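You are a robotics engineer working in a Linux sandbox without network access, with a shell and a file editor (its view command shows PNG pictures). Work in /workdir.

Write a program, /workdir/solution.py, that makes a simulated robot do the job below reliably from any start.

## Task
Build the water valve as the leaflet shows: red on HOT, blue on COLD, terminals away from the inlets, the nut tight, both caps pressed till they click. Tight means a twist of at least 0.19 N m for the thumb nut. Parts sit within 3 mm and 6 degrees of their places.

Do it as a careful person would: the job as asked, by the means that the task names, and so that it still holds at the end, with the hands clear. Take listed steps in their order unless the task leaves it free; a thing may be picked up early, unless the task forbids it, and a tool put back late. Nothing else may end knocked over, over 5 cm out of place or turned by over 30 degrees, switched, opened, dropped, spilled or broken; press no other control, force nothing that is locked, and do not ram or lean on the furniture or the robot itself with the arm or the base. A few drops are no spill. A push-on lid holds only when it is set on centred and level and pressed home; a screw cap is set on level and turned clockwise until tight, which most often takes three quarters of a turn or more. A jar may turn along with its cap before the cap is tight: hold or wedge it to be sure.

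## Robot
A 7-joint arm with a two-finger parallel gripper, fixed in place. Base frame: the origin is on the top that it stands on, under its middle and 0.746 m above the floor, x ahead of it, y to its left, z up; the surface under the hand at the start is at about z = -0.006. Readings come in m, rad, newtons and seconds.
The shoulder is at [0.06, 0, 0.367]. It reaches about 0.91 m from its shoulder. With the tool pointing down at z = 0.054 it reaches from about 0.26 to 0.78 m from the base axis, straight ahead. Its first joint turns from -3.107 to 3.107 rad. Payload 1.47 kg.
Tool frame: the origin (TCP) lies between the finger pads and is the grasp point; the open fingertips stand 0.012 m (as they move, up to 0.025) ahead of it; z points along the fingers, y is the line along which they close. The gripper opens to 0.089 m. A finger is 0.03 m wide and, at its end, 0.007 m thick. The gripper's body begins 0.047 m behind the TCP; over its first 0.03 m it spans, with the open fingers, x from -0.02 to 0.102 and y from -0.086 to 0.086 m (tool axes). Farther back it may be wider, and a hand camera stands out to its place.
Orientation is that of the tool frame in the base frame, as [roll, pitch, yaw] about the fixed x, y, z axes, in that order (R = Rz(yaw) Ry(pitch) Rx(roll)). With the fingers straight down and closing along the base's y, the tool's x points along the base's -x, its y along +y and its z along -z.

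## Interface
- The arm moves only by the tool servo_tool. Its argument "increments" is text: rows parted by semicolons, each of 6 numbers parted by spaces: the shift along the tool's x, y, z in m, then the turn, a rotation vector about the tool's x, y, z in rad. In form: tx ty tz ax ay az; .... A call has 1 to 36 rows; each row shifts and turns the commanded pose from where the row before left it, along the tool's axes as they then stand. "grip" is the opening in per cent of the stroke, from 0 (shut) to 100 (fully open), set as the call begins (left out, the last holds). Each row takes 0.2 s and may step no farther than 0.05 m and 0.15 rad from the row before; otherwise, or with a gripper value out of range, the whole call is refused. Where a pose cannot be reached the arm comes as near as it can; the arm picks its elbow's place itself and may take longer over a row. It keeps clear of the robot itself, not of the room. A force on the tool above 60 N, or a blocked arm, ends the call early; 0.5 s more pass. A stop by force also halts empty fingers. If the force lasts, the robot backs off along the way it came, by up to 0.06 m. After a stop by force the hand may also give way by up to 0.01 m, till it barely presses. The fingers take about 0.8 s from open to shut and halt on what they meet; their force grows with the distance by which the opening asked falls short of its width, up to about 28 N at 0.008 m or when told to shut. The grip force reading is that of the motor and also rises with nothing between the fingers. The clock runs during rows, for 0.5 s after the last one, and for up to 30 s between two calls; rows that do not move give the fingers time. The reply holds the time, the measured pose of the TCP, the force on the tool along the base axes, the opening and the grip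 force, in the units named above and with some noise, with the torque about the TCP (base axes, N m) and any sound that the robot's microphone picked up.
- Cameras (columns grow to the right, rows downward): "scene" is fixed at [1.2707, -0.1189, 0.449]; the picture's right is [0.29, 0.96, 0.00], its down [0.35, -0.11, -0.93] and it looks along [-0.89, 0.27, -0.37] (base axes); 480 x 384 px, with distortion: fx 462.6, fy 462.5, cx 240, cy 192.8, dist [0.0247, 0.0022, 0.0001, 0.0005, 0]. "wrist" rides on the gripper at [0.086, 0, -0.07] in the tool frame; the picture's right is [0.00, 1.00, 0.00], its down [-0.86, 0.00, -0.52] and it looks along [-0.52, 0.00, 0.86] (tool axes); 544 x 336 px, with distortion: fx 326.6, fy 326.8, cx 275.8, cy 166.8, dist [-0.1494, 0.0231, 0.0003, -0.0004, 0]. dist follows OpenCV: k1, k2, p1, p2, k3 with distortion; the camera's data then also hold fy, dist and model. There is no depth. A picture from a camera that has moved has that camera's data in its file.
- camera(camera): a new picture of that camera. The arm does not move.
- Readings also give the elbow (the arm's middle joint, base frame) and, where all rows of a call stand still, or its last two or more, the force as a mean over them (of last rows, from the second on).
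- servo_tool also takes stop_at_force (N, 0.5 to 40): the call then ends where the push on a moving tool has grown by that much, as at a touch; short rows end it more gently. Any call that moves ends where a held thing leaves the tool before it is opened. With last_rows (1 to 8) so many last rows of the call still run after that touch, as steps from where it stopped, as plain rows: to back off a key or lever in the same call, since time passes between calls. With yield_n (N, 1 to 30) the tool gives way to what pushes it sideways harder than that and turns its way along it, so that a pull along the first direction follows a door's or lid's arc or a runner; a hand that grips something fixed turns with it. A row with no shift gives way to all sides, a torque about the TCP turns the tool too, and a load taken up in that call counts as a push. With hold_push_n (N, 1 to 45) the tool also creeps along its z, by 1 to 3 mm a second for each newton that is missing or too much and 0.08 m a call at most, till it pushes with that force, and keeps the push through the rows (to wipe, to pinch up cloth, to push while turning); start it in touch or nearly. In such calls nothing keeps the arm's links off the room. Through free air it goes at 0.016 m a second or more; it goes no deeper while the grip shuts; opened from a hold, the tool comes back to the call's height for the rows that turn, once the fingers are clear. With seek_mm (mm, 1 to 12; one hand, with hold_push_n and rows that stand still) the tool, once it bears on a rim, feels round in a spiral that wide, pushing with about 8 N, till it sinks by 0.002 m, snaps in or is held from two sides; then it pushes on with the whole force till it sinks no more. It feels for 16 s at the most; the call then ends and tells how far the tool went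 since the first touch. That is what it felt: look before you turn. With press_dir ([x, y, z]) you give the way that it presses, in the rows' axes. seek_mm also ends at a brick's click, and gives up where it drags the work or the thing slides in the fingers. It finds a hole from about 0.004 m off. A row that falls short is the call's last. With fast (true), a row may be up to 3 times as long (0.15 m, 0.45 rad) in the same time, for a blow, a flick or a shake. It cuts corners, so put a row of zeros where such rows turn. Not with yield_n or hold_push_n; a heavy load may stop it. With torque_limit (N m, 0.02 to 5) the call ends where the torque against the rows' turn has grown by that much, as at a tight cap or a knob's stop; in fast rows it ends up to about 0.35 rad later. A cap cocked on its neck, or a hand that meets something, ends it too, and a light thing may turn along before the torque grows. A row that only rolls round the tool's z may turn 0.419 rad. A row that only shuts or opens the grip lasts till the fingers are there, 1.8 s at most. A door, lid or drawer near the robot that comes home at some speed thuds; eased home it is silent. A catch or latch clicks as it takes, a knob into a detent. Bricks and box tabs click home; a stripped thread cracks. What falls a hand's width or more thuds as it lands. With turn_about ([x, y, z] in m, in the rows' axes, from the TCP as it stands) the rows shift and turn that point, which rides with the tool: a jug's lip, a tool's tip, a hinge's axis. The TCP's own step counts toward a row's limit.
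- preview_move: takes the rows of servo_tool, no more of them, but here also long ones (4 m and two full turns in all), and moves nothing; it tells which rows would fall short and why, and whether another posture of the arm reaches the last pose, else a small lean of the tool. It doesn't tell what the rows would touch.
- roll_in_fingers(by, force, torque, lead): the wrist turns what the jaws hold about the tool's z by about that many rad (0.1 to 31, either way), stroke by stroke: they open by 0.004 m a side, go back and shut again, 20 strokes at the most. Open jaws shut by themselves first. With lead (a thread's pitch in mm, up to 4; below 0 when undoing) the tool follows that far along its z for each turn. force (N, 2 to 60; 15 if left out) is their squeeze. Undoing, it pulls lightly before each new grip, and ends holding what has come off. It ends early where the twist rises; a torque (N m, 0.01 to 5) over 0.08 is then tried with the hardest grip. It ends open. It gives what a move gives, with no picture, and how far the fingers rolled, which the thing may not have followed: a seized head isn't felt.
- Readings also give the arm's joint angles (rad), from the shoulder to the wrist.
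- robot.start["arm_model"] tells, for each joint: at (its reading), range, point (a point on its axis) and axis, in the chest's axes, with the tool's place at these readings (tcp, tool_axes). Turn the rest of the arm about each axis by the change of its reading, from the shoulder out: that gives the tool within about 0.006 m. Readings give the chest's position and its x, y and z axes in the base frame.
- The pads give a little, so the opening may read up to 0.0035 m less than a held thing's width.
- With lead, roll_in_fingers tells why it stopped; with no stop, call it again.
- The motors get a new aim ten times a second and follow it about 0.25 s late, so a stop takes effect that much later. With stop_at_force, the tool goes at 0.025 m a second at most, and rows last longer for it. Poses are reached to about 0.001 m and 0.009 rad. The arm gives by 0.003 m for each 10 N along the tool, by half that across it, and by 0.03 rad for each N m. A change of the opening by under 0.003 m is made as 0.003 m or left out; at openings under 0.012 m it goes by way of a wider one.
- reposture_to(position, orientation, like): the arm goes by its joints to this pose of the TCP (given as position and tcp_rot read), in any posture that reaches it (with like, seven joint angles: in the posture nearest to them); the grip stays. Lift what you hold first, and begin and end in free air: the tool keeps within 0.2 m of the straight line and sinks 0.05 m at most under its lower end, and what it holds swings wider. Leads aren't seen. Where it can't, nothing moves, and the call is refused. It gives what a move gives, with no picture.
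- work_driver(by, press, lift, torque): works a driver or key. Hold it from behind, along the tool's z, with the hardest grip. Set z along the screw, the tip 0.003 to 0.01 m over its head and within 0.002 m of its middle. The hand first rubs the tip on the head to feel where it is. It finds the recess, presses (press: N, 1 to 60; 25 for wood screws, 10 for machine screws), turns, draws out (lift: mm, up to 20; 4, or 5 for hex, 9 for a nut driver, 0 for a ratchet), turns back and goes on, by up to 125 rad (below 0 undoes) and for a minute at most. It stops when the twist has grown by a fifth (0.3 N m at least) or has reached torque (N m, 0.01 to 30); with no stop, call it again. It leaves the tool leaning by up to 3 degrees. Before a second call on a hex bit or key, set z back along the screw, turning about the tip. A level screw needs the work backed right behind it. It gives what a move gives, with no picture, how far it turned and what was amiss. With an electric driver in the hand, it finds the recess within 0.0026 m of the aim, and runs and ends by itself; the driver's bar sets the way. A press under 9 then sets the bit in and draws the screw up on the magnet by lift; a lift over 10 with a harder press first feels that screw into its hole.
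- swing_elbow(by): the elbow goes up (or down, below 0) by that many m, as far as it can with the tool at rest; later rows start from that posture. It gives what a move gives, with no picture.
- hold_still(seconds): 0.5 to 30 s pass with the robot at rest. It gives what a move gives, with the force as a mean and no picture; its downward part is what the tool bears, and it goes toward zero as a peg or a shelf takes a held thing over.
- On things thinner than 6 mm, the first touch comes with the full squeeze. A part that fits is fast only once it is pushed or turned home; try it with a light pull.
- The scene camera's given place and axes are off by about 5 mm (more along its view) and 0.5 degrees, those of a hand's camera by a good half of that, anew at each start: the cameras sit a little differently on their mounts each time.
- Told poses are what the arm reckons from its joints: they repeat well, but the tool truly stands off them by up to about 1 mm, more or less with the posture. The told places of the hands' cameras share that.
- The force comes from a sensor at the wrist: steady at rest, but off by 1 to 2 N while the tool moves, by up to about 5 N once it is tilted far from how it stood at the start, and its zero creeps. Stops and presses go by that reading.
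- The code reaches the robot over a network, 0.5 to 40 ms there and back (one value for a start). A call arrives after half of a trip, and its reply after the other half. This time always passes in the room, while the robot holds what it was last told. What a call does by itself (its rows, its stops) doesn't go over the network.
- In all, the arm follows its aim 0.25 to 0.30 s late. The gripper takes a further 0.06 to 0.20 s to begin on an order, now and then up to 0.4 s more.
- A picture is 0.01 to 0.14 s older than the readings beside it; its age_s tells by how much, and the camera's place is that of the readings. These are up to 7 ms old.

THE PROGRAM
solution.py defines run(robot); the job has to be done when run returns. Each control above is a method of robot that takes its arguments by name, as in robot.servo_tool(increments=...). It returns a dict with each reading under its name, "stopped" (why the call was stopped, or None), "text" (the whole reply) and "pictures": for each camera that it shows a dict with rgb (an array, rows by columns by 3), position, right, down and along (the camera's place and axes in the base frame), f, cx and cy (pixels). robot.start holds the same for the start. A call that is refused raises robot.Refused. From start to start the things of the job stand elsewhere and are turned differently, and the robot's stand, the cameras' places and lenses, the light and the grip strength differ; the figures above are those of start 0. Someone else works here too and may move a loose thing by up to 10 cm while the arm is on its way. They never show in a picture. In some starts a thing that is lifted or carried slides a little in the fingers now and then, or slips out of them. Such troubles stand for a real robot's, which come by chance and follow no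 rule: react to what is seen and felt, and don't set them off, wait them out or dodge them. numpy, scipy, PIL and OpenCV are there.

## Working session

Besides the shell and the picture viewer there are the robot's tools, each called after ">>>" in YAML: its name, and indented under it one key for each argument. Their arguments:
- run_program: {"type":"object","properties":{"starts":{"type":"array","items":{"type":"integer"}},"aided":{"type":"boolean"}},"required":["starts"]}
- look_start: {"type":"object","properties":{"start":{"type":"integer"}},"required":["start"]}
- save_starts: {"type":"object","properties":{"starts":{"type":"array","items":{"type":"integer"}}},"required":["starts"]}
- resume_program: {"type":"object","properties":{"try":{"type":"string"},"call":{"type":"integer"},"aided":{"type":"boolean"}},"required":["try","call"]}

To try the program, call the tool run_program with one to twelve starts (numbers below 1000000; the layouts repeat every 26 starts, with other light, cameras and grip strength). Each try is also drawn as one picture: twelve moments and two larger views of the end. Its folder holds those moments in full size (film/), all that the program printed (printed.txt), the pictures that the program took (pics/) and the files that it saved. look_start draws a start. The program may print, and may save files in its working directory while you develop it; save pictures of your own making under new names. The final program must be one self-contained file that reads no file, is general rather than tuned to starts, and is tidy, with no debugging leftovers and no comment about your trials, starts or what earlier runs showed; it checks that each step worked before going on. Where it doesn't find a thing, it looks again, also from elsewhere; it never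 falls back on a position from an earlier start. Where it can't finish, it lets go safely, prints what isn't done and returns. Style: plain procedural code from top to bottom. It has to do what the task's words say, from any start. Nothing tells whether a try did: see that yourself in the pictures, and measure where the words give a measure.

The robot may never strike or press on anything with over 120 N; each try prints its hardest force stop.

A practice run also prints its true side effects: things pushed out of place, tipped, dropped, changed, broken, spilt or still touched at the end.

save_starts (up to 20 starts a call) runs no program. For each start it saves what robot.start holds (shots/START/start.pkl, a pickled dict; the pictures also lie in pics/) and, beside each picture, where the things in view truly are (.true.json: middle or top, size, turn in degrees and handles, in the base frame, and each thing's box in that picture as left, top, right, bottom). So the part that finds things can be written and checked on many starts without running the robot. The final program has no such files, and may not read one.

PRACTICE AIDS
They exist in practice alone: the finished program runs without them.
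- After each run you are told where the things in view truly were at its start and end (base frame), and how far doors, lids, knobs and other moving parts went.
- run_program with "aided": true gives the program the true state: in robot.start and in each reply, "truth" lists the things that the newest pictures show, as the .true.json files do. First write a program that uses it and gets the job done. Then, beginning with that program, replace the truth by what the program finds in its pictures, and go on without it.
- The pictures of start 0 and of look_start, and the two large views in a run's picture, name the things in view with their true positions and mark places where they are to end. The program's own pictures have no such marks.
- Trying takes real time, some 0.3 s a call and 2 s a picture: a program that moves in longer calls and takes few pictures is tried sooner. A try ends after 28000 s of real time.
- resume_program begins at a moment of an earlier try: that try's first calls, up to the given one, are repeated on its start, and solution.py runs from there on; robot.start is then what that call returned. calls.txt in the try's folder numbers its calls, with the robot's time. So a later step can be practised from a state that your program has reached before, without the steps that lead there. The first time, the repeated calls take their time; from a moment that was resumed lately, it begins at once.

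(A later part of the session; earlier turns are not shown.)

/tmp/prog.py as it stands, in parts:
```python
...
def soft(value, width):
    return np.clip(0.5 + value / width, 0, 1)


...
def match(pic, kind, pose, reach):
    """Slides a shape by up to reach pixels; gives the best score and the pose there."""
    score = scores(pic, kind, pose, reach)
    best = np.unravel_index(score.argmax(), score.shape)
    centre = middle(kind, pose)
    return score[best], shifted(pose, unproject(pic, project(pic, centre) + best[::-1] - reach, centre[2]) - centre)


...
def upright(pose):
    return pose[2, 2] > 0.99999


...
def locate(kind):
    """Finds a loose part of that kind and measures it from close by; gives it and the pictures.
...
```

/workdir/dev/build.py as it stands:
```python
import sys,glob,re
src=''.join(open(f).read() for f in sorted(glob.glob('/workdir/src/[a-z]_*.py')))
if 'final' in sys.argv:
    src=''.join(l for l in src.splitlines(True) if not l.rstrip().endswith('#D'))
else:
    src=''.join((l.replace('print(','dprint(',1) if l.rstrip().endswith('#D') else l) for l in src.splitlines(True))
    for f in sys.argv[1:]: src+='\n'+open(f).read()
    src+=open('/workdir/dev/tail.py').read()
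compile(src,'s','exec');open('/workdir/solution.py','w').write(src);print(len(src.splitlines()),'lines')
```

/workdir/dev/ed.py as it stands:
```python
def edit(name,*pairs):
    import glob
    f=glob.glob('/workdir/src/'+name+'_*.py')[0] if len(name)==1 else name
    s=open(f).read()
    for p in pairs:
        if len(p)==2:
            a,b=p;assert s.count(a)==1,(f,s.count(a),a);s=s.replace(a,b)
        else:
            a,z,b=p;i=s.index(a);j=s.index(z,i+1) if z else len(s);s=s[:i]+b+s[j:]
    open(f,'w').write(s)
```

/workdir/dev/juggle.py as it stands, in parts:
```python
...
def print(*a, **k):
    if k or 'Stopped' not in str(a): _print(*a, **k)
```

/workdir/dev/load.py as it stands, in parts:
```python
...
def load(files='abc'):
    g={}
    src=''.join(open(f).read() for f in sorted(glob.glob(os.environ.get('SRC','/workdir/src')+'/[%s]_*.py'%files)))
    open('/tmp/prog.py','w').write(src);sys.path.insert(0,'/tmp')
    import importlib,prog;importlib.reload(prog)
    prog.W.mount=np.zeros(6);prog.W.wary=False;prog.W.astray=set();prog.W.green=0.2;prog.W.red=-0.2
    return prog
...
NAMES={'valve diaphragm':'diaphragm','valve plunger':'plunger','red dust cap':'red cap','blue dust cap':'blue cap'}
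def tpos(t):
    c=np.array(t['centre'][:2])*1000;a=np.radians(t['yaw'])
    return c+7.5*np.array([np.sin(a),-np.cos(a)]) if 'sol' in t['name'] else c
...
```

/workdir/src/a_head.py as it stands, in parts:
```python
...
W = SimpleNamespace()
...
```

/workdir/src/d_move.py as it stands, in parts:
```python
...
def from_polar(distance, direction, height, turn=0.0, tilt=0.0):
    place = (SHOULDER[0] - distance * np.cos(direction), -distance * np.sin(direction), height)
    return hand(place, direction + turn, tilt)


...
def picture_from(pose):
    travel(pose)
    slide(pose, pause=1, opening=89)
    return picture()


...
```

View /tmp/m.png

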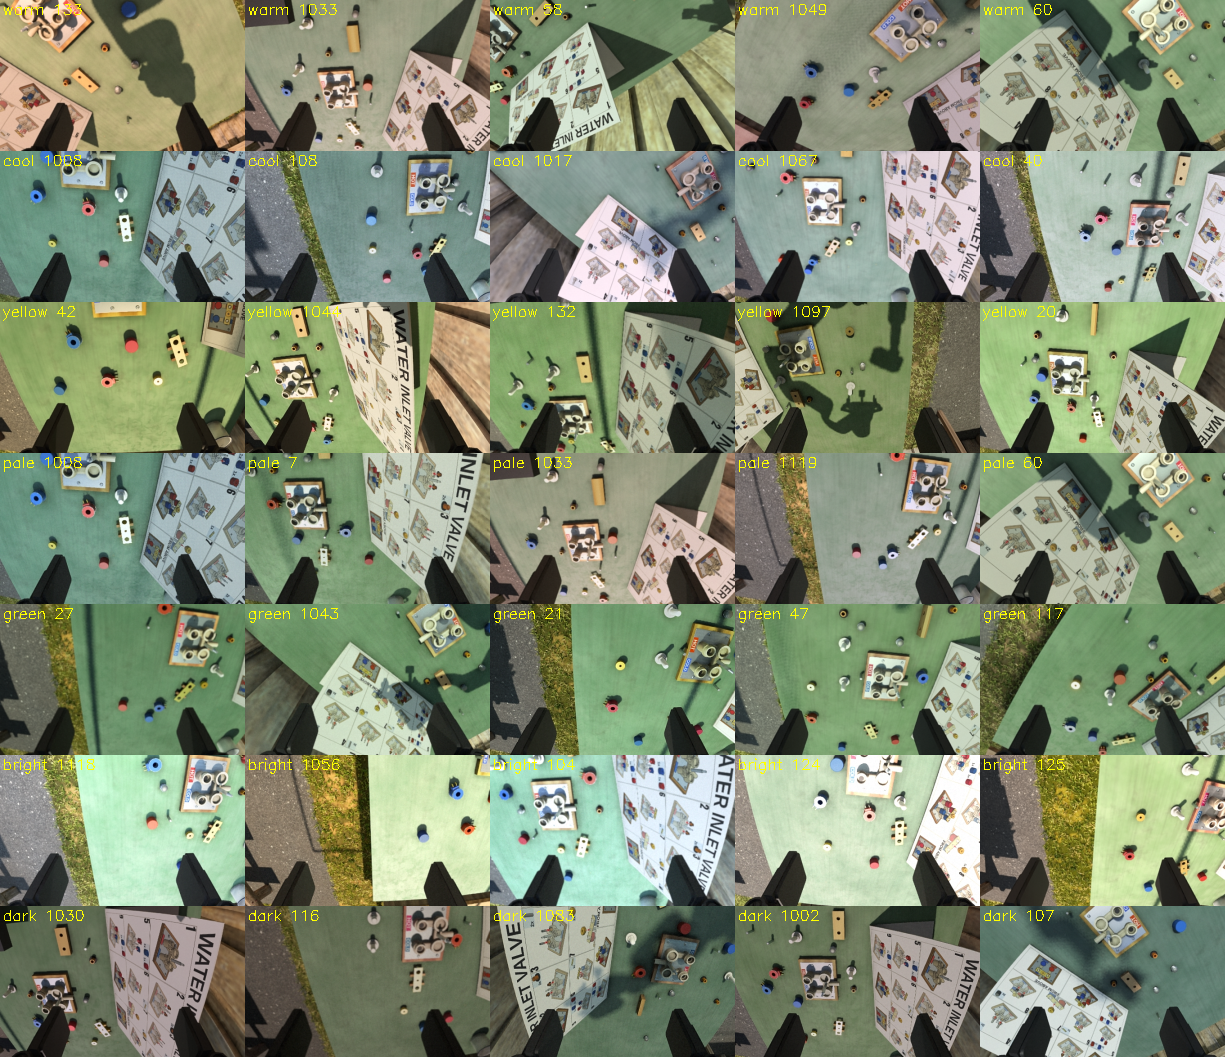

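```bash
cd /workdir/dev; ls -t *.py | head -50 | tr '\n' ' '; grep -l "^def do_step\|^def run" *.py; sed -n '/^def find_leaflet/,/^def is_round/p' ../src/e_find.py; cat sl.py
```

```text
cast.py final_038.py e.py q7.py sl.py q6.py q5.py load.py zs.py an3.py an2.py an.py comp.py q4.py q3.py su.py low.py q2.py q1.py bycall.py final_033.py final_032.py v5.py juggle.py y2.py v2.py y3.py v4.py v3.py cfg.py y1.py v1.py g1.py t9.py t8.py chk.py tail.py t7.py t6.py zc.py sy.py t5.py trk.py drop.py final_018.py t4.py t2c.py t3.py t2.py t1.py drop.py
e1.py
e2.py
e3.py
e4.py
e5.py
e6.py
final_018.py
final_032.py
final_033.py
final_038.py
juggle.py
tail.py
def find_leaflet(pics):
    """Finds the front edge of the leaflet as the border of the table that no picture shows."""
    cells = grid(np.arange(-700, 700, 5), np.arange(-200, 700, 5), (0,))
    bare, seen = np.zeros(len(cells)), np.zeros(len(cells), bool)
    for pic in pics:
        pixels = project(pic, apply(W.valve, cells))
        visible = shown(pic, pixels)
        bare, seen = np.maximum(bare, layer_at(pic, TABLE, pixels) * visible), seen | visible
    windows = sliding_window_view(np.float32((2 * bare - 1) * seen).reshape(280, 180), (121, 70))
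    rim = grid(np.arange(-225, 226, 10), np.arange(-15, 140, 10), (0,))
    offset = box_gap((-210, 210, 0, 400, -99, 99), rim)
    rim, sign = rim[abs(offset) < 20], np.sign(offset[abs(offset) < 20])
    places = grid(np.arange(-300, 301, 5), np.arange(50, 400, 5), (0,))
    found = []
    for yaw in np.arange(-0.7, 0.71, 0.025):
        index = np.rint((places[0] + apply(frame(yaw=yaw), rim) - cells[0]) / 5).astype(int)
        merit = np.tensordot(np.float32(sign), windows[index[:, 0], index[:, 1]], 1) / len(sign)
        found.append((merit.max(), W.valve @ frame(places[merit.argmax()], yaw)))
    W.leaflet = best_of(found)[1]
    print('leaflet', between(W.valve, W.leaflet)[:2, 3].round(), round(yaw_of(between(W.valve, W.leaflet)), 2))  #D


def valve_heading():
    """The heading along the valve's row of cups that suits the wrist better."""
    return min((yaw_of(W.valve), yaw_of(W.valve) + PI), key=lambda heading: abs(wrap(heading - inward(W.valve[:3, 3]))))


def fit_valve(pics):
    """Fits the valve's pose and the camera's mounting to pictures taken from several sides."""
    for _ in range(2):
        poses = [refine([pic], 'valve', match(pic, 'valve', W.valve, 30)[1], (0, 1, 2, 5), (7, 5, 3)) for pic in pics]
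        effect = np.vstack([np.hstack([np.eye(3), -pic.told[:3, :2]]) for pic in pics])
        offsets = np.ravel([pose[:3, 3] - W.valve[:3, 3] for pose in poses])
        change = least_squares(lambda values: effect @ values - offsets, np.zeros(5), loss='soft_l1').x
        turn = np.median([yaw_of(between(W.valve, pose)) for pose in poses])
        W.valve = shifted(W.valve, change[:3], turn * UP)
        W.mount[:2] += change[3:]
    W.valve = refine(pics, 'valve', W.valve, (0, 1, 2, 5, 6, 7, 9, 10, 11), (4, 3, 2))
    if np.median([match(pic, 'valve', W.valve, 0)[0] for pic in pics]) < 0.4:
        raise Trouble('the valve could not be measured')


def measure_valve():
    """Finds the valve's pose and the camera's mounting together, from close pictures and one touch."""
    W.bare_valve = []
    target = apply(W.valve, (0, -25, 35))
    for turn, height in ((-2.7, 180), (-2, 240), (-1.3, 175), (-0.6, 240), (0, 150), (0.6, 240), (1.3, 175), (2, 240), (2.7, 180)):
        pose = hand((*target[:2], W.table + height), inward(target) + turn) @ frame((0.4 * height - 75, 0, 0))
        if can_reach(pose):
            W.bare_valve.append((pose, picture_from(pose)))
    pics = [pic for _, pic in W.bare_valve]
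    fit_valve(pics)
    W.table = W.valve[2, 3]

    rim = hand(apply(W.valve, (SIDES[0], -63.7, 60 + fingertip(0))), valve_heading())
    travel(rim)
    slide(shifted(rim, 20 * UP), opening=0, pause=4)
    if not slide(shifted(rim, -15 * UP), step=1, stop_at_force=3):
        raise Trouble('the valve was not felt where it was seen')
    rise = W.tool[2, 3] - rim[2, 3]
    W.mount[:3] += rise * pics[0].told[2, :3]
    W.valve = refine(pics, 'valve', shifted(W.valve, rise * UP), (0, 1, 5, 6, 7, 8, 9, 10, 11), (2, 1.5))
    W.table = W.valve[2, 3]
    print('measured', W.valve[:3, 3].round(1), round(yaw_of(W.valve), 3), 'mount', W.mount.round(1), 'rise', round(rise, 1), [round(float(match(pic, 'valve', W.valve, 0)[0]), 2) for pic in pics])  #D
    return pics


def is_round(kind):
import pickle,sys,numpy as np,glob
from load import NAMES
np.set_printoptions(suppress=True,linewidth=220,precision=0)
for d in sorted(glob.glob('/workdir/runs/*/log.pkl')):
  if d.split('/')[-2][:3] in ('030','031'): continue
  try: L,st=pickle.load(open(d,'rb'))
  except Exception: continue
  for i,l in enumerate(L):
    n,name,k,q,stk=l[:5]
    if 'left the tool' in (q.get('stopped') or ''):
      before={};held=None
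      cam=[m for m in L[:i] if m[1]=='camera'][-1];j=L.index(cam) if 0 else cam[0]-1
      pos=[m for m in L[:j] if 'position' in m[3]][-1][3]['position']
      tr=cam[3].get('truth') or []
      if not tr: print(d[14:-8],n,'no truth','<'.join(s.split(':')[0] for s in stk[:4]),np.array(q['position'])*1000);continue
      t=min(tr,key=lambda t:np.linalg.norm(np.subtract(t['centre'],pos)))
      others=[o['centre'] for m in L[:i] for o in m[3].get('truth') or [] if o['name']==t['name'] and np.linalg.norm(np.subtract(o['centre'],t['centre']))>.003]
      after=[o for m in L[i+1:i+200] for o in m[3].get('truth') or [] if o['name']==t['name'] and all(np.linalg.norm(np.subtract(o['centre'],c))>.003 for c in others)]
      p=np.array(q['position'])*1000
      print(d[14:-8],n,t['name'],'<'.join(s.split(':')[0] for s in stk[:4]),'at',p,'dt %.1f'%(q['time_s']-[m for m in L[:j] if 'position' in m[3]][-1][3]['time_s']),'from',np.array(t['centre'][:2])*1000,'->',after and (np.array(after[0]['centre'])*1000,after[0]['tilt'],round(np.linalg.norm(np.array(after[0]['centre'][:2])*1000-p[:2]))))
```

```bash
cd /workdir/dev; cp -r ../src src_v4; cat > e.py <<'E'
from ed import edit
edit('c',('''def prepare(shot, tool, width):''','''def colour_cast(red, blue):
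    """How far the camera and the light shift red and blue against green, judged by the green table."""
    sample = (0.6 * red + 0.4 * blue < -0.02) & (red < 0.12) & (abs(blue + 0.25) < 0.35)
    table = np.median([red[sample], blue[sample]], axis=1) if sample.any() else np.zeros(2)
    return table - np.clip(table, *TABLE_HUES)


def prepare(shot, tool, width):'''),
('''    green = -0.6 * red - 0.4 * blue
''','''    if W.cast is None:
        W.cast = colour_cast(red, blue)
    unclipped = soft(235 - rgb.min(2), 40)
    red -= W.cast[0] * unclipped
    blue -= W.cast[1] * unclipped
    green = -0.6 * red - 0.4 * blue
'''))
edit('a',('''BORDER = 64
''','''BORDER = 64
# The least and the greatest log ratios of red and of blue to green that the table has in white light.
TABLE_HUES = (-0.24, -0.27), (-0.14, -0.16)
'''))
edit('e',('''        pic = picture_from(from_polar(380''','''        W.cast = None
        pic = picture_from(from_polar(380'''),("print('valve', round(float(score), 2))","print('valve', round(float(score), 2), 'cast', W.cast)"))
edit('z',('green=0.2, red=-0.2, leaflet=None,','cast=None, green=0.2, red=-0.2, leaflet=None,'))
E
python3 e.py; sed -i 's/prog.W.green=0.2;/prog.W.cast=None;prog.W.green=0.2;/' load.py
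cat > look.py <<'E'
def do_step(kind, seat):
    n = W.robot.n
    part, pics = locate(kind)
    if W.robot.n - n > 12 or not upright(part.pose): print(kind, W.robot.n - n, upright(part.pose))
    W.misses += [part.pose] * 4
E
python3 build.py look.py
```

```text
1588 lines
```

>>> run_program:
  starts: [133,1033,1049,1119,1017,1067,1008,1056,1118,1030,1097,1044]
  aided: true

```text
start 133: the program ran to its end; ended at 291 s after 223 calls; force stops 0; side effects: none; picture: runs/045_start133/film.png
truly, at the start (base frame, m): valve diaphragm middle [0.523, 0.184, 0.0], turned -150.0 degrees; valve plunger middle [0.399, -0.068, 0.008], turned 111.0 degrees; guide tube middle [0.334, 0.129, 0.019], turned 17.0 degrees; red solenoid middle [0.192, -0.253, 0.005], turned 117.0 degrees; inlet screen middle [0.569, 0.261, 0.003], turned -70.0 degrees; valve diaphragm middle [0.628, 0.061, 0.0], turned -8.0 degrees; valve plunger middle [0.776, 0.245, 0.008], turned -111.0 degrees; guide tube middle [0.311, 0.228, 0.019], turned -12.0 degrees; blue solenoid middle [0.141, -0.188, 0.005], turned -32.0 degrees; inlet screen middle [0.654, 0.214, 0.003], turned 0.0 degrees; yoke plate middle [0.309, -0.131, 0.005], turned -163.0 degrees; red dust cap middle [0.259, 0.126, 0.005], turned -83.0 degrees; blue dust cap middle [0.429, 0.243, 0.005], turned -155.0 degrees; thumb nut middle [0.159, -0.092, 0.0], turned 166.0 degrees; plunger holder middle [0.622, 0.12, -0.001], turned -140.0 degrees; leaflet middle [0.694, -0.1, 0.124], turned -129.0 degrees
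truly, at the end (base frame, m): valve diaphragm middle [0.523, 0.184, 0.0], turned -150.0 degrees; valve plunger middle [0.399, -0.068, 0.008], turned 111.0 degrees; guide tube middle [0.334, 0.129, 0.019], turned 17.0 degrees; red solenoid middle [0.192, -0.253, 0.005], turned 117.0 degrees; inlet screen middle [0.569, 0.261, 0.003], turned -70.0 degrees; valve diaphragm middle [0.628, 0.061, 0.0], turned -8.0 degrees; valve plunger middle [0.776, 0.245, 0.008], turned -111.0 degrees; guide tube middle [0.311, 0.228, 0.019], turned -12.0 degrees; blue solenoid middle [0.141, -0.188, 0.005], turned -32.0 degrees; inlet screen middle [0.654, 0.214, 0.003], turned 0.0 degrees; yoke plate middle [0.309, -0.131, 0.005], turned -163.0 degrees; red dust cap middle [0.259, 0.126, 0.005], turned -83.0 degrees; blue dust cap middle [0.429, 0.243, 0.005], turned -155.0 degrees; thumb nut middle [0.159, -0.092, 0.0], turned 166.0 degrees; plunger holder middle [0.622, 0.12, -0.001], turned -140.0 degrees; plate rest middle [0.309, -0.131, -0.002], turned -163.0 degrees
yoke plate 35 True
All parts are fitted.
real 509 cpu 70 mem 264

start 1033: the program ran to its end; ended at 272 s after 199 calls; force stops 0; side effects: none; picture: runs/045_start1033/film.png
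truly, at the start (base frame, m): 
truly, at the end (base frame, m): valve plunger middle [0.508, 0.345, 0.014], turned -172.0 degrees; guide tube middle [0.158, 0.221, 0.026], turned 5.0 degrees; red solenoid middle [0.736, 0.352, 0.011], turned -20.0 degrees; inlet screen middle [0.086, 0.409, 0.009], turned 159.0 degrees; valve diaphragm middle [0.439, 0.2, 0.007], turned 107.0 degrees; valve plunger middle [0.439, 0.404, 0.014], turned -136.0 degrees; guide tube middle [0.305, 0.164, 0.026], turned 100.0 degrees; blue solenoid middle [0.391, 0.091, 0.011], turned 132.0 degrees; inlet screen middle [0.135, 0.36, 0.009], turned 170.0 degrees; yoke plate middle [0.602, 0.328, 0.012], turned 25.0 degrees; red dust cap middle [0.367, 0.393, 0.011], turned -71.0 degrees; blue dust cap middle [0.685, 0.159, 0.011], turned 62.0 degrees; thumb nut middle [0.688, 0.261, 0.007], turned -122.0 degrees; plate rest middle [0.602, 0.328, 0.004], turned 25.0 degrees
All parts are fitted.
real 502 cpu 72 mem 245

start 1049: the program ran to its end; ended at 263 s after 197 calls; force stops 0; side effects: none; picture: runs/045_start1049/film.png
truly, at the start (base frame, m): valve diaphragm middle [0.29, -0.025, 0.008], turned 49.0 degrees; valve plunger middle [0.439, 0.134, 0.016], turned 28.0 degrees; guide tube middle [0.57, -0.117, 0.027], turned 170.0 degrees; red solenoid middle [0.681, -0.334, 0.013], turned 11.0 degrees; inlet screen middle [0.237, 0.201, 0.011], turned 0.0 degrees; valve diaphragm middle [0.224, 0.014, 0.008], turned 122.0 degrees; valve plunger middle [0.253, 0.12, 0.016], turned -150.0 degrees; guide tube middle [0.301, 0.236, 0.027], turned 124.0 degrees; blue solenoid middle [0.556, -0.302, 0.013], turned 130.0 degrees; inlet screen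 middle [0.479, 0.063, 0.011], turned -40.0 degrees; yoke plate middle [0.67, -0.096, 0.013], turned -40.0 degrees; red dust cap middle [0.311, -0.206, 0.013], turned -140.0 degrees; blue dust cap middle [0.63, -0.193, 0.013], turned -126.0 degrees; thumb nut middle [0.311, -0.098, 0.008], turned 141.0 degrees; plate rest middle [0.67, -0.096, 0.006], turned -40.0 degrees; plunger holder middle [0.343, 0.14, 0.016], turned -41.0 degrees
truly, at the end (base frame, m): valve diaphragm middle [0.29, -0.025, 0.008], turned 49.0 degrees; valve plunger middle [0.439, 0.134, 0.016], turned 28.0 degrees; guide tube middle [0.57, -0.117, 0.027], turned 170.0 degrees; red solenoid middle [0.681, -0.334, 0.013], turned 11.0 degrees; inlet screen middle [0.237, 0.201, 0.011], turned 0.0 degrees; valve diaphragm middle [0.224, 0.014, 0.008], turned 122.0 degrees; valve plunger middle [0.253, 0.12, 0.016], turned -150.0 degrees; guide tube middle [0.301, 0.236, 0.027], turned 124.0 degrees; blue solenoid middle [0.556, -0.302, 0.013], turned 130.0 degrees; inlet screen middle [0.479, 0.063, 0.011], turned -40.0 degrees; yoke plate middle [0.67, -0.096, 0.013], turned -40.0 degrees; red dust cap middle [0.311, -0.206, 0.013], turned -140.0 degrees; blue dust cap middle [0.63, -0.193, 0.013], turned -126.0 degrees; thumb nut middle [0.311, -0.098, 0.008], turned 141.0 degrees; plate rest middle [0.67, -0.096, 0.006], turned -40.0 degrees; leaflet middle [0.62, 0.207, 0.132], turned -48.0 degrees
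All parts are fitted.
real 481 cpu 71 mem 247

start 1119: the program ran to its end; ended at 296 s after 203 calls; force stops 0; side effects: none; picture: runs/045_start1119/film.png
truly, at the start (base frame, m): valve plunger middle [0.269, 0.013, 0.009], turned -154.0 degrees; guide tube middle [0.205, 0.363, 0.02], turned -137.0 degrees; red solenoid middle [0.397, 0.04, 0.006], turned -7.0 degrees; inlet screen middle [0.173, 0.153, 0.004], turned -20.0 degrees; valve diaphragm middle [0.475, 0.264, 0.001], turned 156.0 degrees; valve plunger middle [0.448, -0.006, 0.009], turned 139.0 degrees; guide tube middle [0.58, 0.239, 0.02], turned -41.0 degrees; blue solenoid middle [0.738, 0.066, 0.006], turned -4.0 degrees; inlet screen middle [0.358, -0.088, 0.004], turned -97.0 degrees; yoke plate middle [0.673, 0.146, 0.006], turned -31.0 degrees; red dust cap middle [0.734, -0.075, 0.006], turned -85.0 degrees; blue dust cap middle [0.795, 0.029, 0.006], turned 25.0 degrees; thumb nut middle [0.641, 0.214, 0.001], turned 174.0 degrees
truly, at the end (base frame, m): guide tube middle [0.205, 0.363, 0.02], turned -137.0 degrees; red solenoid middle [0.397, 0.04, 0.006], turned -7.0 degrees; valve diaphragm middle [0.475, 0.264, 0.001], turned 156.0 degrees; valve plunger middle [0.448, -0.006, 0.009], turned 139.0 degrees; guide tube middle [0.58, 0.239, 0.02], turned -41.0 degrees; blue solenoid middle [0.738, 0.066, 0.006], turned -4.0 degrees; inlet screen middle [0.358, -0.088, 0.004], turned -97.0 degrees; yoke plate middle [0.673, 0.146, 0.006], turned -31.0 degrees; red dust cap middle [0.734, -0.075, 0.006], turned -85.0 degrees; blue dust cap middle [0.795, 0.029, 0.006], turned 25.0 degrees; thumb nut middle [0.641, 0.214, 0.001], turned 174.0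 degrees; plate rest middle [0.673, 0.146, -0.001], turned -31.0 degrees
All parts are fitted.
real 546 cpu 87 mem 248

start 1017: the program ran to its end; ended at 268 s after 199 calls; force stops 0; side effects: none; picture: runs/045_start1017/film.png
truly, at the start (base frame, m): valve diaphragm middle [0.523, 0.184, 0.0], turned -150.0 degrees; valve plunger middle [0.399, -0.068, 0.008], turned 111.0 degrees; guide tube middle [0.334, 0.129, 0.019], turned 17.0 degrees; red solenoid middle [0.192, -0.253, 0.005], turned 117.0 degrees; inlet screen middle [0.569, 0.261, 0.003], turned -70.0 degrees; valve diaphragm middle [0.628, 0.061, 0.0], turned -8.0 degrees; valve plunger middle [0.776, 0.245, 0.008], turned -111.0 degrees; guide tube middle [0.311, 0.228, 0.019], turned -12.0 degrees; blue solenoid middle [0.141, -0.188, 0.005], turned -32.0 degrees; inlet screen middle [0.654, 0.214, 0.003], turned 0.0 degrees; yoke plate middle [0.309, -0.131, 0.005], turned -163.0 degrees; red dust cap middle [0.259, 0.126, 0.005], turned -83.0 degrees; blue dust cap middle [0.429, 0.243, 0.005], turned -155.0 degrees; thumb nut middle [0.159, -0.092, 0.0], turned 166.0 degrees; plate rest middle [0.309, -0.131, -0.002], turned -163.0 degrees; leaflet middle [0.694, -0.1, 0.124], turned -129.0 degrees
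truly, at the end (base frame, m): valve diaphragm middle [0.523, 0.184, 0.0], turned -150.0 degrees; valve plunger middle [0.399, -0.068, 0.008], turned 111.0 degrees; guide tube middle [0.334, 0.129, 0.019], turned 17.0 degrees; red solenoid middle [0.192, -0.253, 0.005], turned 117.0 degrees; inlet screen middle [0.569, 0.261, 0.003], turned -70.0 degrees; valve diaphragm middle [0.628, 0.061, 0.0], turned -8.0 degrees; valve plunger middle [0.776, 0.245, 0.008], turned -111.0 degrees; guide tube middle [0.311, 0.228, 0.019], turned -12.0 degrees; blue solenoid middle [0.141, -0.188, 0.005], turned -32.0 degrees; inlet screen middle [0.654, 0.214, 0.003], turned 0.0 degrees; yoke plate middle [0.309, -0.131, 0.005], turned -163.0 degrees; red dust cap middle [0.259, 0.126, 0.005], turned -83.0 degrees; blue dust cap middle [0.429, 0.243, 0.005], turned -155.0 degrees; thumb nut middle [0.159, -0.092, 0.0], turned 166.0 degrees; plunger holder middle [0.622, 0.12, -0.001], turned -140.0 degrees; plate rest middle [0.309, -0.131, -0.002], turned -163.0 degrees
All parts are fitted.
real 503 cpu 72 mem 245

start 1067: the program ran to its end; ended at 280 s after 202 calls; force stops 0; side effects: none; picture: runs/045_start1067/film.png
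truly, at the start (base frame, m): valve diaphragm middle [0.352, 0.124, 0.001], turned 64.0 degrees; valve plunger middle [0.269, 0.013, 0.009], turned -154.0 degrees; guide tube middle [0.205, 0.363, 0.02], turned -137.0 degrees; red solenoid middle [0.397, 0.04, 0.006], turned -7.0 degrees; inlet screen middle [0.173, 0.153, 0.004], turned -20.0 degrees; valve diaphragm middle [0.475, 0.264, 0.001], turned 156.0 degrees; valve plunger middle [0.448, -0.006, 0.009], turned 139.0 degrees; guide tube middle [0.58, 0.239, 0.02], turned -41.0 degrees; blue solenoid middle [0.738, 0.066, 0.006], turned -4.0 degrees; inlet screen middle [0.358, -0.088, 0.004], turned -97.0 degrees; yoke plate middle [0.673, 0.146, 0.006], turned -31.0 degrees; red dust cap middle [0.734, -0.075, 0.006], turned -85.0 degrees; blue dust cap middle [0.795, 0.028, 0.006], turned 25.0 degrees; thumb nut middle [0.641, 0.214, 0.001], turned 174.0 degrees; leaflet middle [0.504, 0.437, 0.125], turned 8.0 degrees; plunger holder middle [0.304, 0.219, 0.0], turned -3.0 degrees
truly, at the end (base frame, m): valve plunger middle [0.269, 0.013, 0.009], turned -154.0 degrees; red solenoid middle [0.397, 0.04, 0.006], turned -7.0 degrees; inlet screen middle [0.173, 0.153, 0.004], turned -20.0 degrees; valve diaphragm middle [0.475, 0.264, 0.001], turned 156.0 degrees; valve plunger middle [0.448, -0.006, 0.009], turned 139.0 degrees; guide tube middle [0.58, 0.239, 0.02], turned -41.0 degrees; blue solenoid middle [0.738, 0.066, 0.006], turned -4.0 degrees; inlet screen middle [0.358, -0.088, 0.004], turned -97.0 degrees; yoke plate middle [0.673, 0.146, 0.006], turned -31.0 degrees; red dust cap middle [0.734, -0.075, 0.006], turned -85.0 degrees; blue dust cap middle [0.795, 0.028, 0.006], turned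 25.0 degrees; thumb nut middle [0.641, 0.214, 0.001], turned 174.0 degrees; plate rest middle [0.673, 0.146, -0.001], turned -31.0 degrees
All parts are fitted.
real 517 cpu 78 mem 246

start 1008: the program ran to its end; ended at 269 s after 197 calls; force stops 0; side effects: none; picture: runs/045_start1008/film.png
truly, at the start (base frame, m): valve diaphragm middle [0.275, 0.079, -0.001], turned 79.0 degrees; valve plunger middle [0.359, 0.017, 0.006], turned -120.0 degrees; guide tube middle [0.507, 0.237, 0.018], turned 92.0 degrees; red solenoid middle [0.538, 0.15, 0.003], turned 103.0 degrees; inlet screen middle [0.152, 0.112, 0.002], turned -31.0 degrees; valve diaphragm middle [0.342, 0.301, -0.001], turned -160.0 degrees; valve plunger middle [0.16, 0.293, 0.006], turned 83.0 degrees; guide tube middle [0.224, 0.16, 0.018], turned 20.0 degrees; blue solenoid middle [0.508, 0.012, 0.003], turned -137.0 degrees; inlet screen middle [0.35, 0.057, 0.002], turned -128.0 degrees; yoke plate middle [0.61, 0.249, 0.004], turned 7.0 degrees; red dust cap middle [0.738, 0.177, 0.003], turned 50.0 degrees; blue dust cap middle [0.408, 0.069, 0.003], turned -41.0 degrees; thumb nut middle [0.663, 0.017, -0.001], turned 86.0 degrees; leaflet middle [0.544, 0.418, 0.123], turned -7.0 degrees; plate rest middle [0.61, 0.249, -0.004], turned 7.0 degrees
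truly, at the end (base frame, m): valve diaphragm middle [0.275, 0.079, -0.001], turned 79.0 degrees; valve plunger middle [0.359, 0.017, 0.006], turned -120.0 degrees; guide tube middle [0.507, 0.237, 0.018], turned 92.0 degrees; red solenoid middle [0.538, 0.15, 0.003], turned 103.0 degrees; inlet screen middle [0.152, 0.112, 0.002], turned -31.0 degrees; valve diaphragm middle [0.342, 0.301, -0.001], turned -160.0 degrees; valve plunger middle [0.16, 0.293, 0.006], turned 83.0 degrees; guide tube middle [0.224, 0.16, 0.018], turned 20.0 degrees; blue solenoid middle [0.508, 0.012, 0.003], turned -137.0 degrees; inlet screen middle [0.35, 0.057, 0.002], turned -128.0 degrees; yoke plate middle [0.61, 0.249, 0.004], turned 7.0 degrees; red dust cap middle [0.738, 0.177, 0.003], turned 50.0 degrees; blue dust cap middle [0.408, 0.069, 0.003], turned -41.0 degrees; thumb nut middle [0.663, 0.017, -0.001], turned 86.0 degrees; plunger holder middle [0.232, 0.247, 0.006], turned -5.0 degrees; plate rest middle [0.61, 0.249, -0.004], turned 7.0 degrees
All parts are fitted.
real 513 cpu 80 mem 246

start 1056: the program ran to its end; ended at 272 s after 202 calls; force stops 0; side effects: none; picture: runs/045_start1056/film.png
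truly, at the start (base frame, m): valve diaphragm middle [0.21, 0.41, 0.003], turned -6.0 degrees; valve plunger middle [0.166, 0.398, 0.01], turned -112.0 degrees; guide tube middle [0.316, 0.092, 0.022], turned 44.0 degrees; red solenoid middle [0.592, 0.235, 0.007], turned 10.0 degrees; inlet screen middle [0.305, -0.004, 0.005], turned -73.0 degrees; valve diaphragm middle [0.339, 0.163, 0.003], turned -67.0 degrees; valve plunger middle [0.374, 0.197, 0.01], turned 45.0 degrees; guide tube middle [0.246, 0.039, 0.022], turned -174.0 degrees; blue solenoid middle [0.47, 0.148, 0.007], turned 119.0 degrees; inlet screen middle [0.355, 0.371, 0.005], turned 34.0 degrees; yoke plate middle [0.507, 0.418, 0.008], turned 26.0 degrees; red dust cap middle [0.489, 0.294, 0.007], turned 94.0 degrees; blue dust cap middle [0.623, 0.081, 0.007], turned -17.0 degrees; thumb nut middle [0.596, 0.372, 0.003], turned -127.0 degrees
truly, at the end (base frame, m): valve diaphragm middle [0.21, 0.41, 0.003], turned -6.0 degrees; valve plunger middle [0.166, 0.398, 0.01], turned -112.0 degrees; guide tube middle [0.316, 0.092, 0.022], turned 44.0 degrees; red solenoid middle [0.592, 0.235, 0.007], turned 10.0 degrees; inlet screen middle [0.305, -0.004, 0.005], turned -73.0 degrees; valve diaphragm middle [0.339, 0.163, 0.003], turned -67.0 degrees; valve plunger middle [0.374, 0.197, 0.01], turned 45.0 degrees; guide tube middle [0.246, 0.039, 0.022], turned -174.0 degrees; blue solenoid middle [0.47, 0.148, 0.007], turned 119.0 degrees; inlet screen middle [0.355, 0.371, 0.005], turned 34.0 degrees; yoke plate middle [0.507, 0.418, 0.008], turned 26.0 degrees; red dust cap middle [0.489, 0.294, 0.007], turned 94.0 degrees; blue dust cap middle [0.623, 0.081, 0.007], turned -17.0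 degrees; thumb nut middle [0.596, 0.372, 0.003], turned -127.0 degrees; plate rest middle [0.507, 0.418, 0.0], turned 26.0 degrees
All parts are fitted.
real 517 cpu 78 mem 247

start 1118: the program ran to its end; ended at 317 s after 217 calls; force stops 0; side effects: none; picture: runs/045_start1118/film.png
truly, at the start (base frame, m): valve diaphragm middle [0.486, 0.316, 0.003], turned 51.0 degrees; valve plunger middle [0.576, 0.085, 0.01], turned 16.0 degrees; guide tube middle [0.335, 0.028, 0.022], turned -30.0 degrees; red solenoid middle [0.383, 0.289, 0.007], turned 160.0 degrees; inlet screen middle [0.147, 0.229, 0.005], turned 169.0 degrees; valve diaphragm middle [0.189, 0.295, 0.003], turned -28.0 degrees; valve plunger middle [0.281, 0.072, 0.01], turned -88.0 degrees; guide tube middle [0.328, 0.154, 0.022], turned 80.0 degrees; blue solenoid middle [0.424, 0.019, 0.007], turned -159.0 degrees; inlet screen middle [0.483, 0.058, 0.005], turned -36.0 degrees; yoke plate middle [0.627, 0.247, 0.008], turned -17.0 degrees; red dust cap middle [0.593, 0.034, 0.007], turned -166.0 degrees; blue dust cap middle [0.783, 0.169, 0.007], turned -88.0 degrees; thumb nut middle [0.64, 0.167, 0.003], turned 118.0 degrees
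truly, at the end (base frame, m): valve diaphragm middle [0.486, 0.316, 0.003], turned 51.0 degrees; valve plunger middle [0.576, 0.085, 0.01], turned 16.0 degrees; guide tube middle [0.335, 0.028, 0.022], turned -30.0 degrees; red solenoid middle [0.383, 0.289, 0.007], turned 160.0 degrees; inlet screen middle [0.147, 0.229, 0.005], turned 169.0 degrees; valve plunger middle [0.281, 0.072, 0.01], turned -88.0 degrees; guide tube middle [0.328, 0.154, 0.022], turned 80.0 degrees; blue solenoid middle [0.424, 0.019, 0.007], turned -159.0 degrees; inlet screen middle [0.483, 0.058, 0.005], turned -36.0 degrees; yoke plate middle [0.627, 0.247, 0.008], turned -17.0 degrees; red dust cap middle [0.593, 0.034, 0.007], turned -166.0 degrees; blue dust cap middle [0.783, 0.169, 0.007], turned -88.0 degrees; thumb nut middle [0.64, 0.167, 0.003], turned 118.0 degrees; plate rest middle [0.627, 0.247, 0.0], turned -17.0 degrees; leaflet middle [0.481, 0.479, 0.127], turned 10.0 degrees
blue solenoid 31 True
All parts are fitted.
real 571 cpu 98 mem 261

start 1030: the program ran to its end; ended at 327 s after 243 calls; force stops 0; side effects: none; picture: runs/045_start1030/film.png
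truly, at the start (base frame, m): valve diaphragm middle [0.21, 0.41, 0.003], turned -6.0 degrees; valve plunger middle [0.166, 0.398, 0.01], turned -112.0 degrees; guide tube middle [0.316, 0.092, 0.022], turned 44.0 degrees; red solenoid middle [0.592, 0.235, 0.007], turned 10.0 degrees; inlet screen middle [0.305, -0.004, 0.005], turned -73.0 degrees; valve diaphragm middle [0.339, 0.163, 0.003], turned -67.0 degrees; valve plunger middle [0.374, 0.197, 0.01], turned 45.0 degrees; guide tube middle [0.246, 0.039, 0.022], turned -174.0 degrees; blue solenoid middle [0.47, 0.148, 0.007], turned 119.0 degrees; inlet screen middle [0.355, 0.371, 0.005], turned 34.0 degrees; yoke plate middle [0.507, 0.418, 0.008], turned 26.0 degrees; red dust cap middle [0.489, 0.294, 0.007], turned 94.0 degrees; blue dust cap middle [0.623, 0.081, 0.007], turned -17.0 degrees; thumb nut middle [0.596, 0.372, 0.003], turned -127.0 degrees; leaflet middle [0.269, 0.562, 0.127], turned 4.0 degrees; plunger holder middle [0.15, 0.33, 0.001], turned 2.0 degrees
truly, at the end (base frame, m): valve diaphragm middle [0.21, 0.41, 0.003], turned -6.0 degrees; valve plunger middle [0.166, 0.398, 0.01], turned -112.0 degrees; guide tube middle [0.316, 0.092, 0.022], turned 44.0 degrees; red solenoid middle [0.592, 0.235, 0.007], turned 10.0 degrees; inlet screen middle [0.305, -0.004, 0.005], turned -73.0 degrees; valve diaphragm middle [0.339, 0.163, 0.003], turned -67.0 degrees; valve plunger middle [0.374, 0.197, 0.01], turned 45.0 degrees; guide tube middle [0.246, 0.039, 0.022], turned -174.0 degrees; blue solenoid middle [0.47, 0.148, 0.007], turned 119.0 degrees; inlet screen middle [0.355, 0.371, 0.005], turned 34.0 degrees; yoke plate middle [0.507, 0.418, 0.008], turned 26.0 degrees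; red dust cap middle [0.489, 0.294, 0.007], turned 94.0 degrees; blue dust cap middle [0.623, 0.081, 0.007], turned -17.0 degrees; thumb nut middle [0.596, 0.372, 0.003], turned -127.0 degrees; plate rest middle [0.507, 0.418, 0.0], turned 26.0 degrees
plunger 27 True
plunger 35 True
All parts are fitted.
real 553 cpu 84 mem 265

start 1097: the program ran to its end; ended at 337 s after 249 calls; force stops 0; side effects: none; picture: runs/045_start1097/film.png
truly, at the start (base frame, m): valve diaphragm middle [0.736, -0.121, 0.007], turned -175.0 degrees; valve plunger middle [0.761, -0.214, 0.015], turned -61.0 degrees; guide tube middle [0.671, 0.043, 0.026], turned 121.0 degrees; red solenoid middle [0.373, 0.076, 0.012], turned -24.0 degrees; inlet screen middle [0.589, 0.085, 0.01], turned 64.0 degrees; valve diaphragm middle [0.618, 0.002, 0.007], turned 120.0 degrees; valve plunger middle [0.602, 0.049, 0.015], turned 164.0 degrees; guide tube middle [0.645, -0.213, 0.026], turned -102.0 degrees; blue solenoid middle [0.355, -0.12, 0.012], turned 131.0 degrees; inlet screen middle [0.523, -0.232, 0.01], turned 125.0 degrees; yoke plate middle [0.324, -0.196, 0.012], turned -177.0 degrees; red dust cap middle [0.421, -0.179, 0.012], turned -10.0 degrees; blue dust cap middle [0.339, -0.294, 0.012], turned 173.0 degrees; thumb nut middle [0.473, 0.046, 0.007], turned 64.0 degrees
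truly, at the end (base frame, m): valve diaphragm middle [0.736, -0.121, 0.007], turned -175.0 degrees; valve plunger middle [0.761, -0.214, 0.015], turned -61.0 degrees; guide tube middle [0.671, 0.043, 0.026], turned 121.0 degrees; red solenoid middle [0.373, 0.076, 0.012], turned -24.0 degrees; inlet screen middle [0.589, 0.085, 0.01], turned 64.0 degrees; valve diaphragm middle [0.618, 0.002, 0.007], turned 120.0 degrees; valve plunger middle [0.602, 0.049, 0.015], turned 164.0 degrees; guide tube middle [0.645, -0.213, 0.026], turned -102.0 degrees; blue solenoid middle [0.355, -0.12, 0.012], turned 131.0 degrees; inlet screen middle [0.523, -0.232, 0.01], turned 125.0 degrees; yoke plate middle [0.324, -0.196, 0.012], turned -177.0 degrees; red dust cap middle [0.421, -0.179, 0.012], turned -10.0 degrees; blue dust cap middle [0.339, -0.294, 0.012], turned 173.0 degrees; thumb nut middle [0.473, 0.046, 0.007], turned 64.0 degrees; plate rest middle [0.324, -0.196, 0.005], turned -177.0 degrees; enamel mug middle [0.068, -0.535, 0.039], turned -133.0 degrees
blue solenoid 34 True
yoke plate 34 True
All parts are fitted.
real 584 cpu 100 mem 266

start 1044: the program ran to its end; ended at 273 s after 201 calls; force stops 0; side effects: none; picture: runs/045_start1044/film.png
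truly, at the start (base frame, m): valve diaphragm middle [0.378, 0.227, 0.001], turned -110.0 degrees; valve plunger middle [0.196, 0.027, 0.008], turned 70.0 degrees; guide tube middle [0.448, -0.028, 0.02], turned 46.0 degrees; red solenoid middle [0.739, 0.13, 0.005], turned -67.0 degrees; inlet screen middle [0.337, 0.091, 0.004], turned 136.0 degrees; valve diaphragm middle [0.377, 0.148, 0.001], turned 95.0 degrees; valve plunger middle [0.628, 0.088, 0.008], turned -81.0 degrees; guide tube middle [0.549, 0.251, 0.02], turned 163.0 degrees; blue solenoid middle [0.824, 0.188, 0.005], turned 13.0 degrees; inlet screen middle [0.47, 0.202, 0.004], turned -163.0 degrees; yoke plate middle [0.711, 0.203, 0.006], turned -16.0 degrees; red dust cap middle [0.87, 0.025, 0.005], turned -8.0 degrees; blue dust cap middle [0.591, -0.042, 0.005], turned -72.0 degrees; thumb nut middle [0.716, -0.036, 0.001], turned 164.0 degrees; leaflet middle [0.45, 0.402, 0.125], turned 10.0 degrees; plunger holder middle [0.302, 0.181, -0.001], turned 5.0 degrees
truly, at the end (base frame, m): valve diaphragm middle [0.378, 0.227, 0.001], turned -110.0 degrees; valve plunger middle [0.196, 0.027, 0.008], turned 70.0 degrees; guide tube middle [0.448, -0.028, 0.02], turned 46.0 degrees; red solenoid middle [0.739, 0.13, 0.005], turned -67.0 degrees; inlet screen middle [0.337, 0.091, 0.004], turned 136.0 degrees; valve diaphragm middle [0.377, 0.148, 0.001], turned 95.0 degrees; valve plunger middle [0.628, 0.088, 0.008], turned -81.0 degrees; guide tube middle [0.549, 0.251, 0.02], turned 163.0 degrees; blue solenoid middle [0.824, 0.188, 0.005], turned 13.0 degrees; inlet screen middle [0.47, 0.202, 0.004], turned -163.0 degrees; yoke plate middle [0.711, 0.203, 0.006], turned -16.0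 degrees; red dust cap middle [0.87, 0.025, 0.005], turned -8.0 degrees; blue dust cap middle [0.591, -0.042, 0.005], turned -72.0 degrees; thumb nut middle [0.716, -0.036, 0.001], turned 164.0 degrees; plate rest middle [0.711, 0.203, -0.002], turned -16.0 degrees; plunger holder middle [0.302, 0.181, -0.001], turned 5.0 degrees
All parts are fitted.
real 515 cpu 80 mem 247
```

```bash
cd /workdir/dev; cat > lk.py <<'E'
import sys,re,glob,pickle,numpy as np
from load import NAMES,tpos
for d in sorted(glob.glob('/workdir/runs/'+sys.argv[1])):
    L,st=pickle.load(open(d+'/log.pkl','rb'));print(d[14:]);sc=[]
    for l in open(d+'/dev.txt'):
        m=re.match(r'#(\d+) locate ([a-z ]+) \[(.*?)\] (\S+) (?:\[(.*)\]|None)',l)
        if m:
            n=int(m[1]);tr=[t for e in L[n-4:n] for t in e[3].get('truth') or [] if NAMES.get(t['name'],t['name'])==m[2]]
            if not m[5]: print('  ',l.strip());continue
            v=np.array(m[5].split(),float);e=min([np.linalg.norm(tpos(t)-v[:2]) for t in tr]+[99]);sc.append(v[3])
            if 2.5<e or v[3]<0.6 or v[4]<0.08 or v[2]<0.99 or float(m[4])<0.48: print('  ',l.strip(),'err %.1f'%e)
        elif re.match(r'#\d+ +(valve|round|any)',l): print('  ',l.strip())
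E
python3 lk.py '045*'
```

```text
045_start1008
   #4 valve 0.71 cast [-0.06  0.04]
045_start1017
   #4 valve 0.64 cast [0.   0.13]
045_start1030
   #4 valve 0.16 cast [0.01 0.  ]
   #7 valve 0.8 cast [0.01 0.  ]
   #109   round 6 0.82 [  0.     0.     1.   165.73 398.34  -6.1 ]
   #144   round 8 0.55 [  0.     0.     1.   374.32 197.79  -6.1 ]
045_start1033
   #4 valve 0.58 cast [0.11 0.  ]
   #69 locate diaphragm [439. 200.] 0.78 [439.   200.     1.     0.87   0.39] err 99.0
   #79 locate diaphragm [253. 271.] 0.77 [253.   271.     1.     0.86   0.37] err 99.0
   #109 locate guide tube [305. 163.] 0.73 [305.   164.     1.     0.71   0.4 ] err 99.0
   #118 locate guide tube [158. 221.] 0.72 [158.   221.     1.     0.73   0.34] err 99.0
   #137 locate blue solenoid [397.  95.] 0.77 [396.    95.     1.     0.81   0.24] err 99.0
   #167 locate inlet screen [ 85. 408.] 0.85 [ 86.   408.     1.     0.82   0.33] err 99.0
   #177 locate inlet screen [135. 360.] 0.83 [135.   360.     1.     0.79   0.28] err 99.0
   #187 locate red cap [368. 393.] 0.94 [368.   393.     1.     0.89   0.23] err 99.0
045_start1044
   #4 valve 0.75 cast [ 0.   -0.19]
   #139 locate blue solenoid [825. 183.] 0.7 [825.   178.     1.     0.7    0.24] err 2.8
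045_start1049
   #4 valve 0.69 cast [0.1  0.01]
045_start1056
   #4 valve 0.12 cast [0.03 0.  ]
   #7 valve 0.7 cast [0.03 0.  ]
045_start1067
   #4 valve 0.71 cast [0.   0.11]
045_start1097
   #4 valve 0.74 cast [ 0.04 -0.08]
   #197 locate yoke plate [ 323. -196.] 0.78 [ 324.   -196.      1.      0.59    0.21] err 0.0
045_start1118
   #4 valve 0.74 cast [-0.  0.]
   #158   round 7 0.8 [  0.     0.     1.   420.85  27.08  -6.9 ]
045_start1119
   #4 valve 0.76 cast [0.04 0.04]
   #99 locate plunger [265.  12.] 0.72 [266.    13.     1.     0.67   0.67] err 3.0
   #181 locate inlet screen [169. 154.] 0.71 [171.   151.     1.     0.75   0.19] err 2.8
045_start133
   #4 valve 0.63 cast [ 0.2  -0.06]
   #149 locate yoke plate [ 310. -131.] 0.81 [ 309.   -131.      1.      0.45    0.12] err 0.0
   #174   round 8 0.71 [   0.      0.      1.    309.18 -131.38    3.7 ]
```

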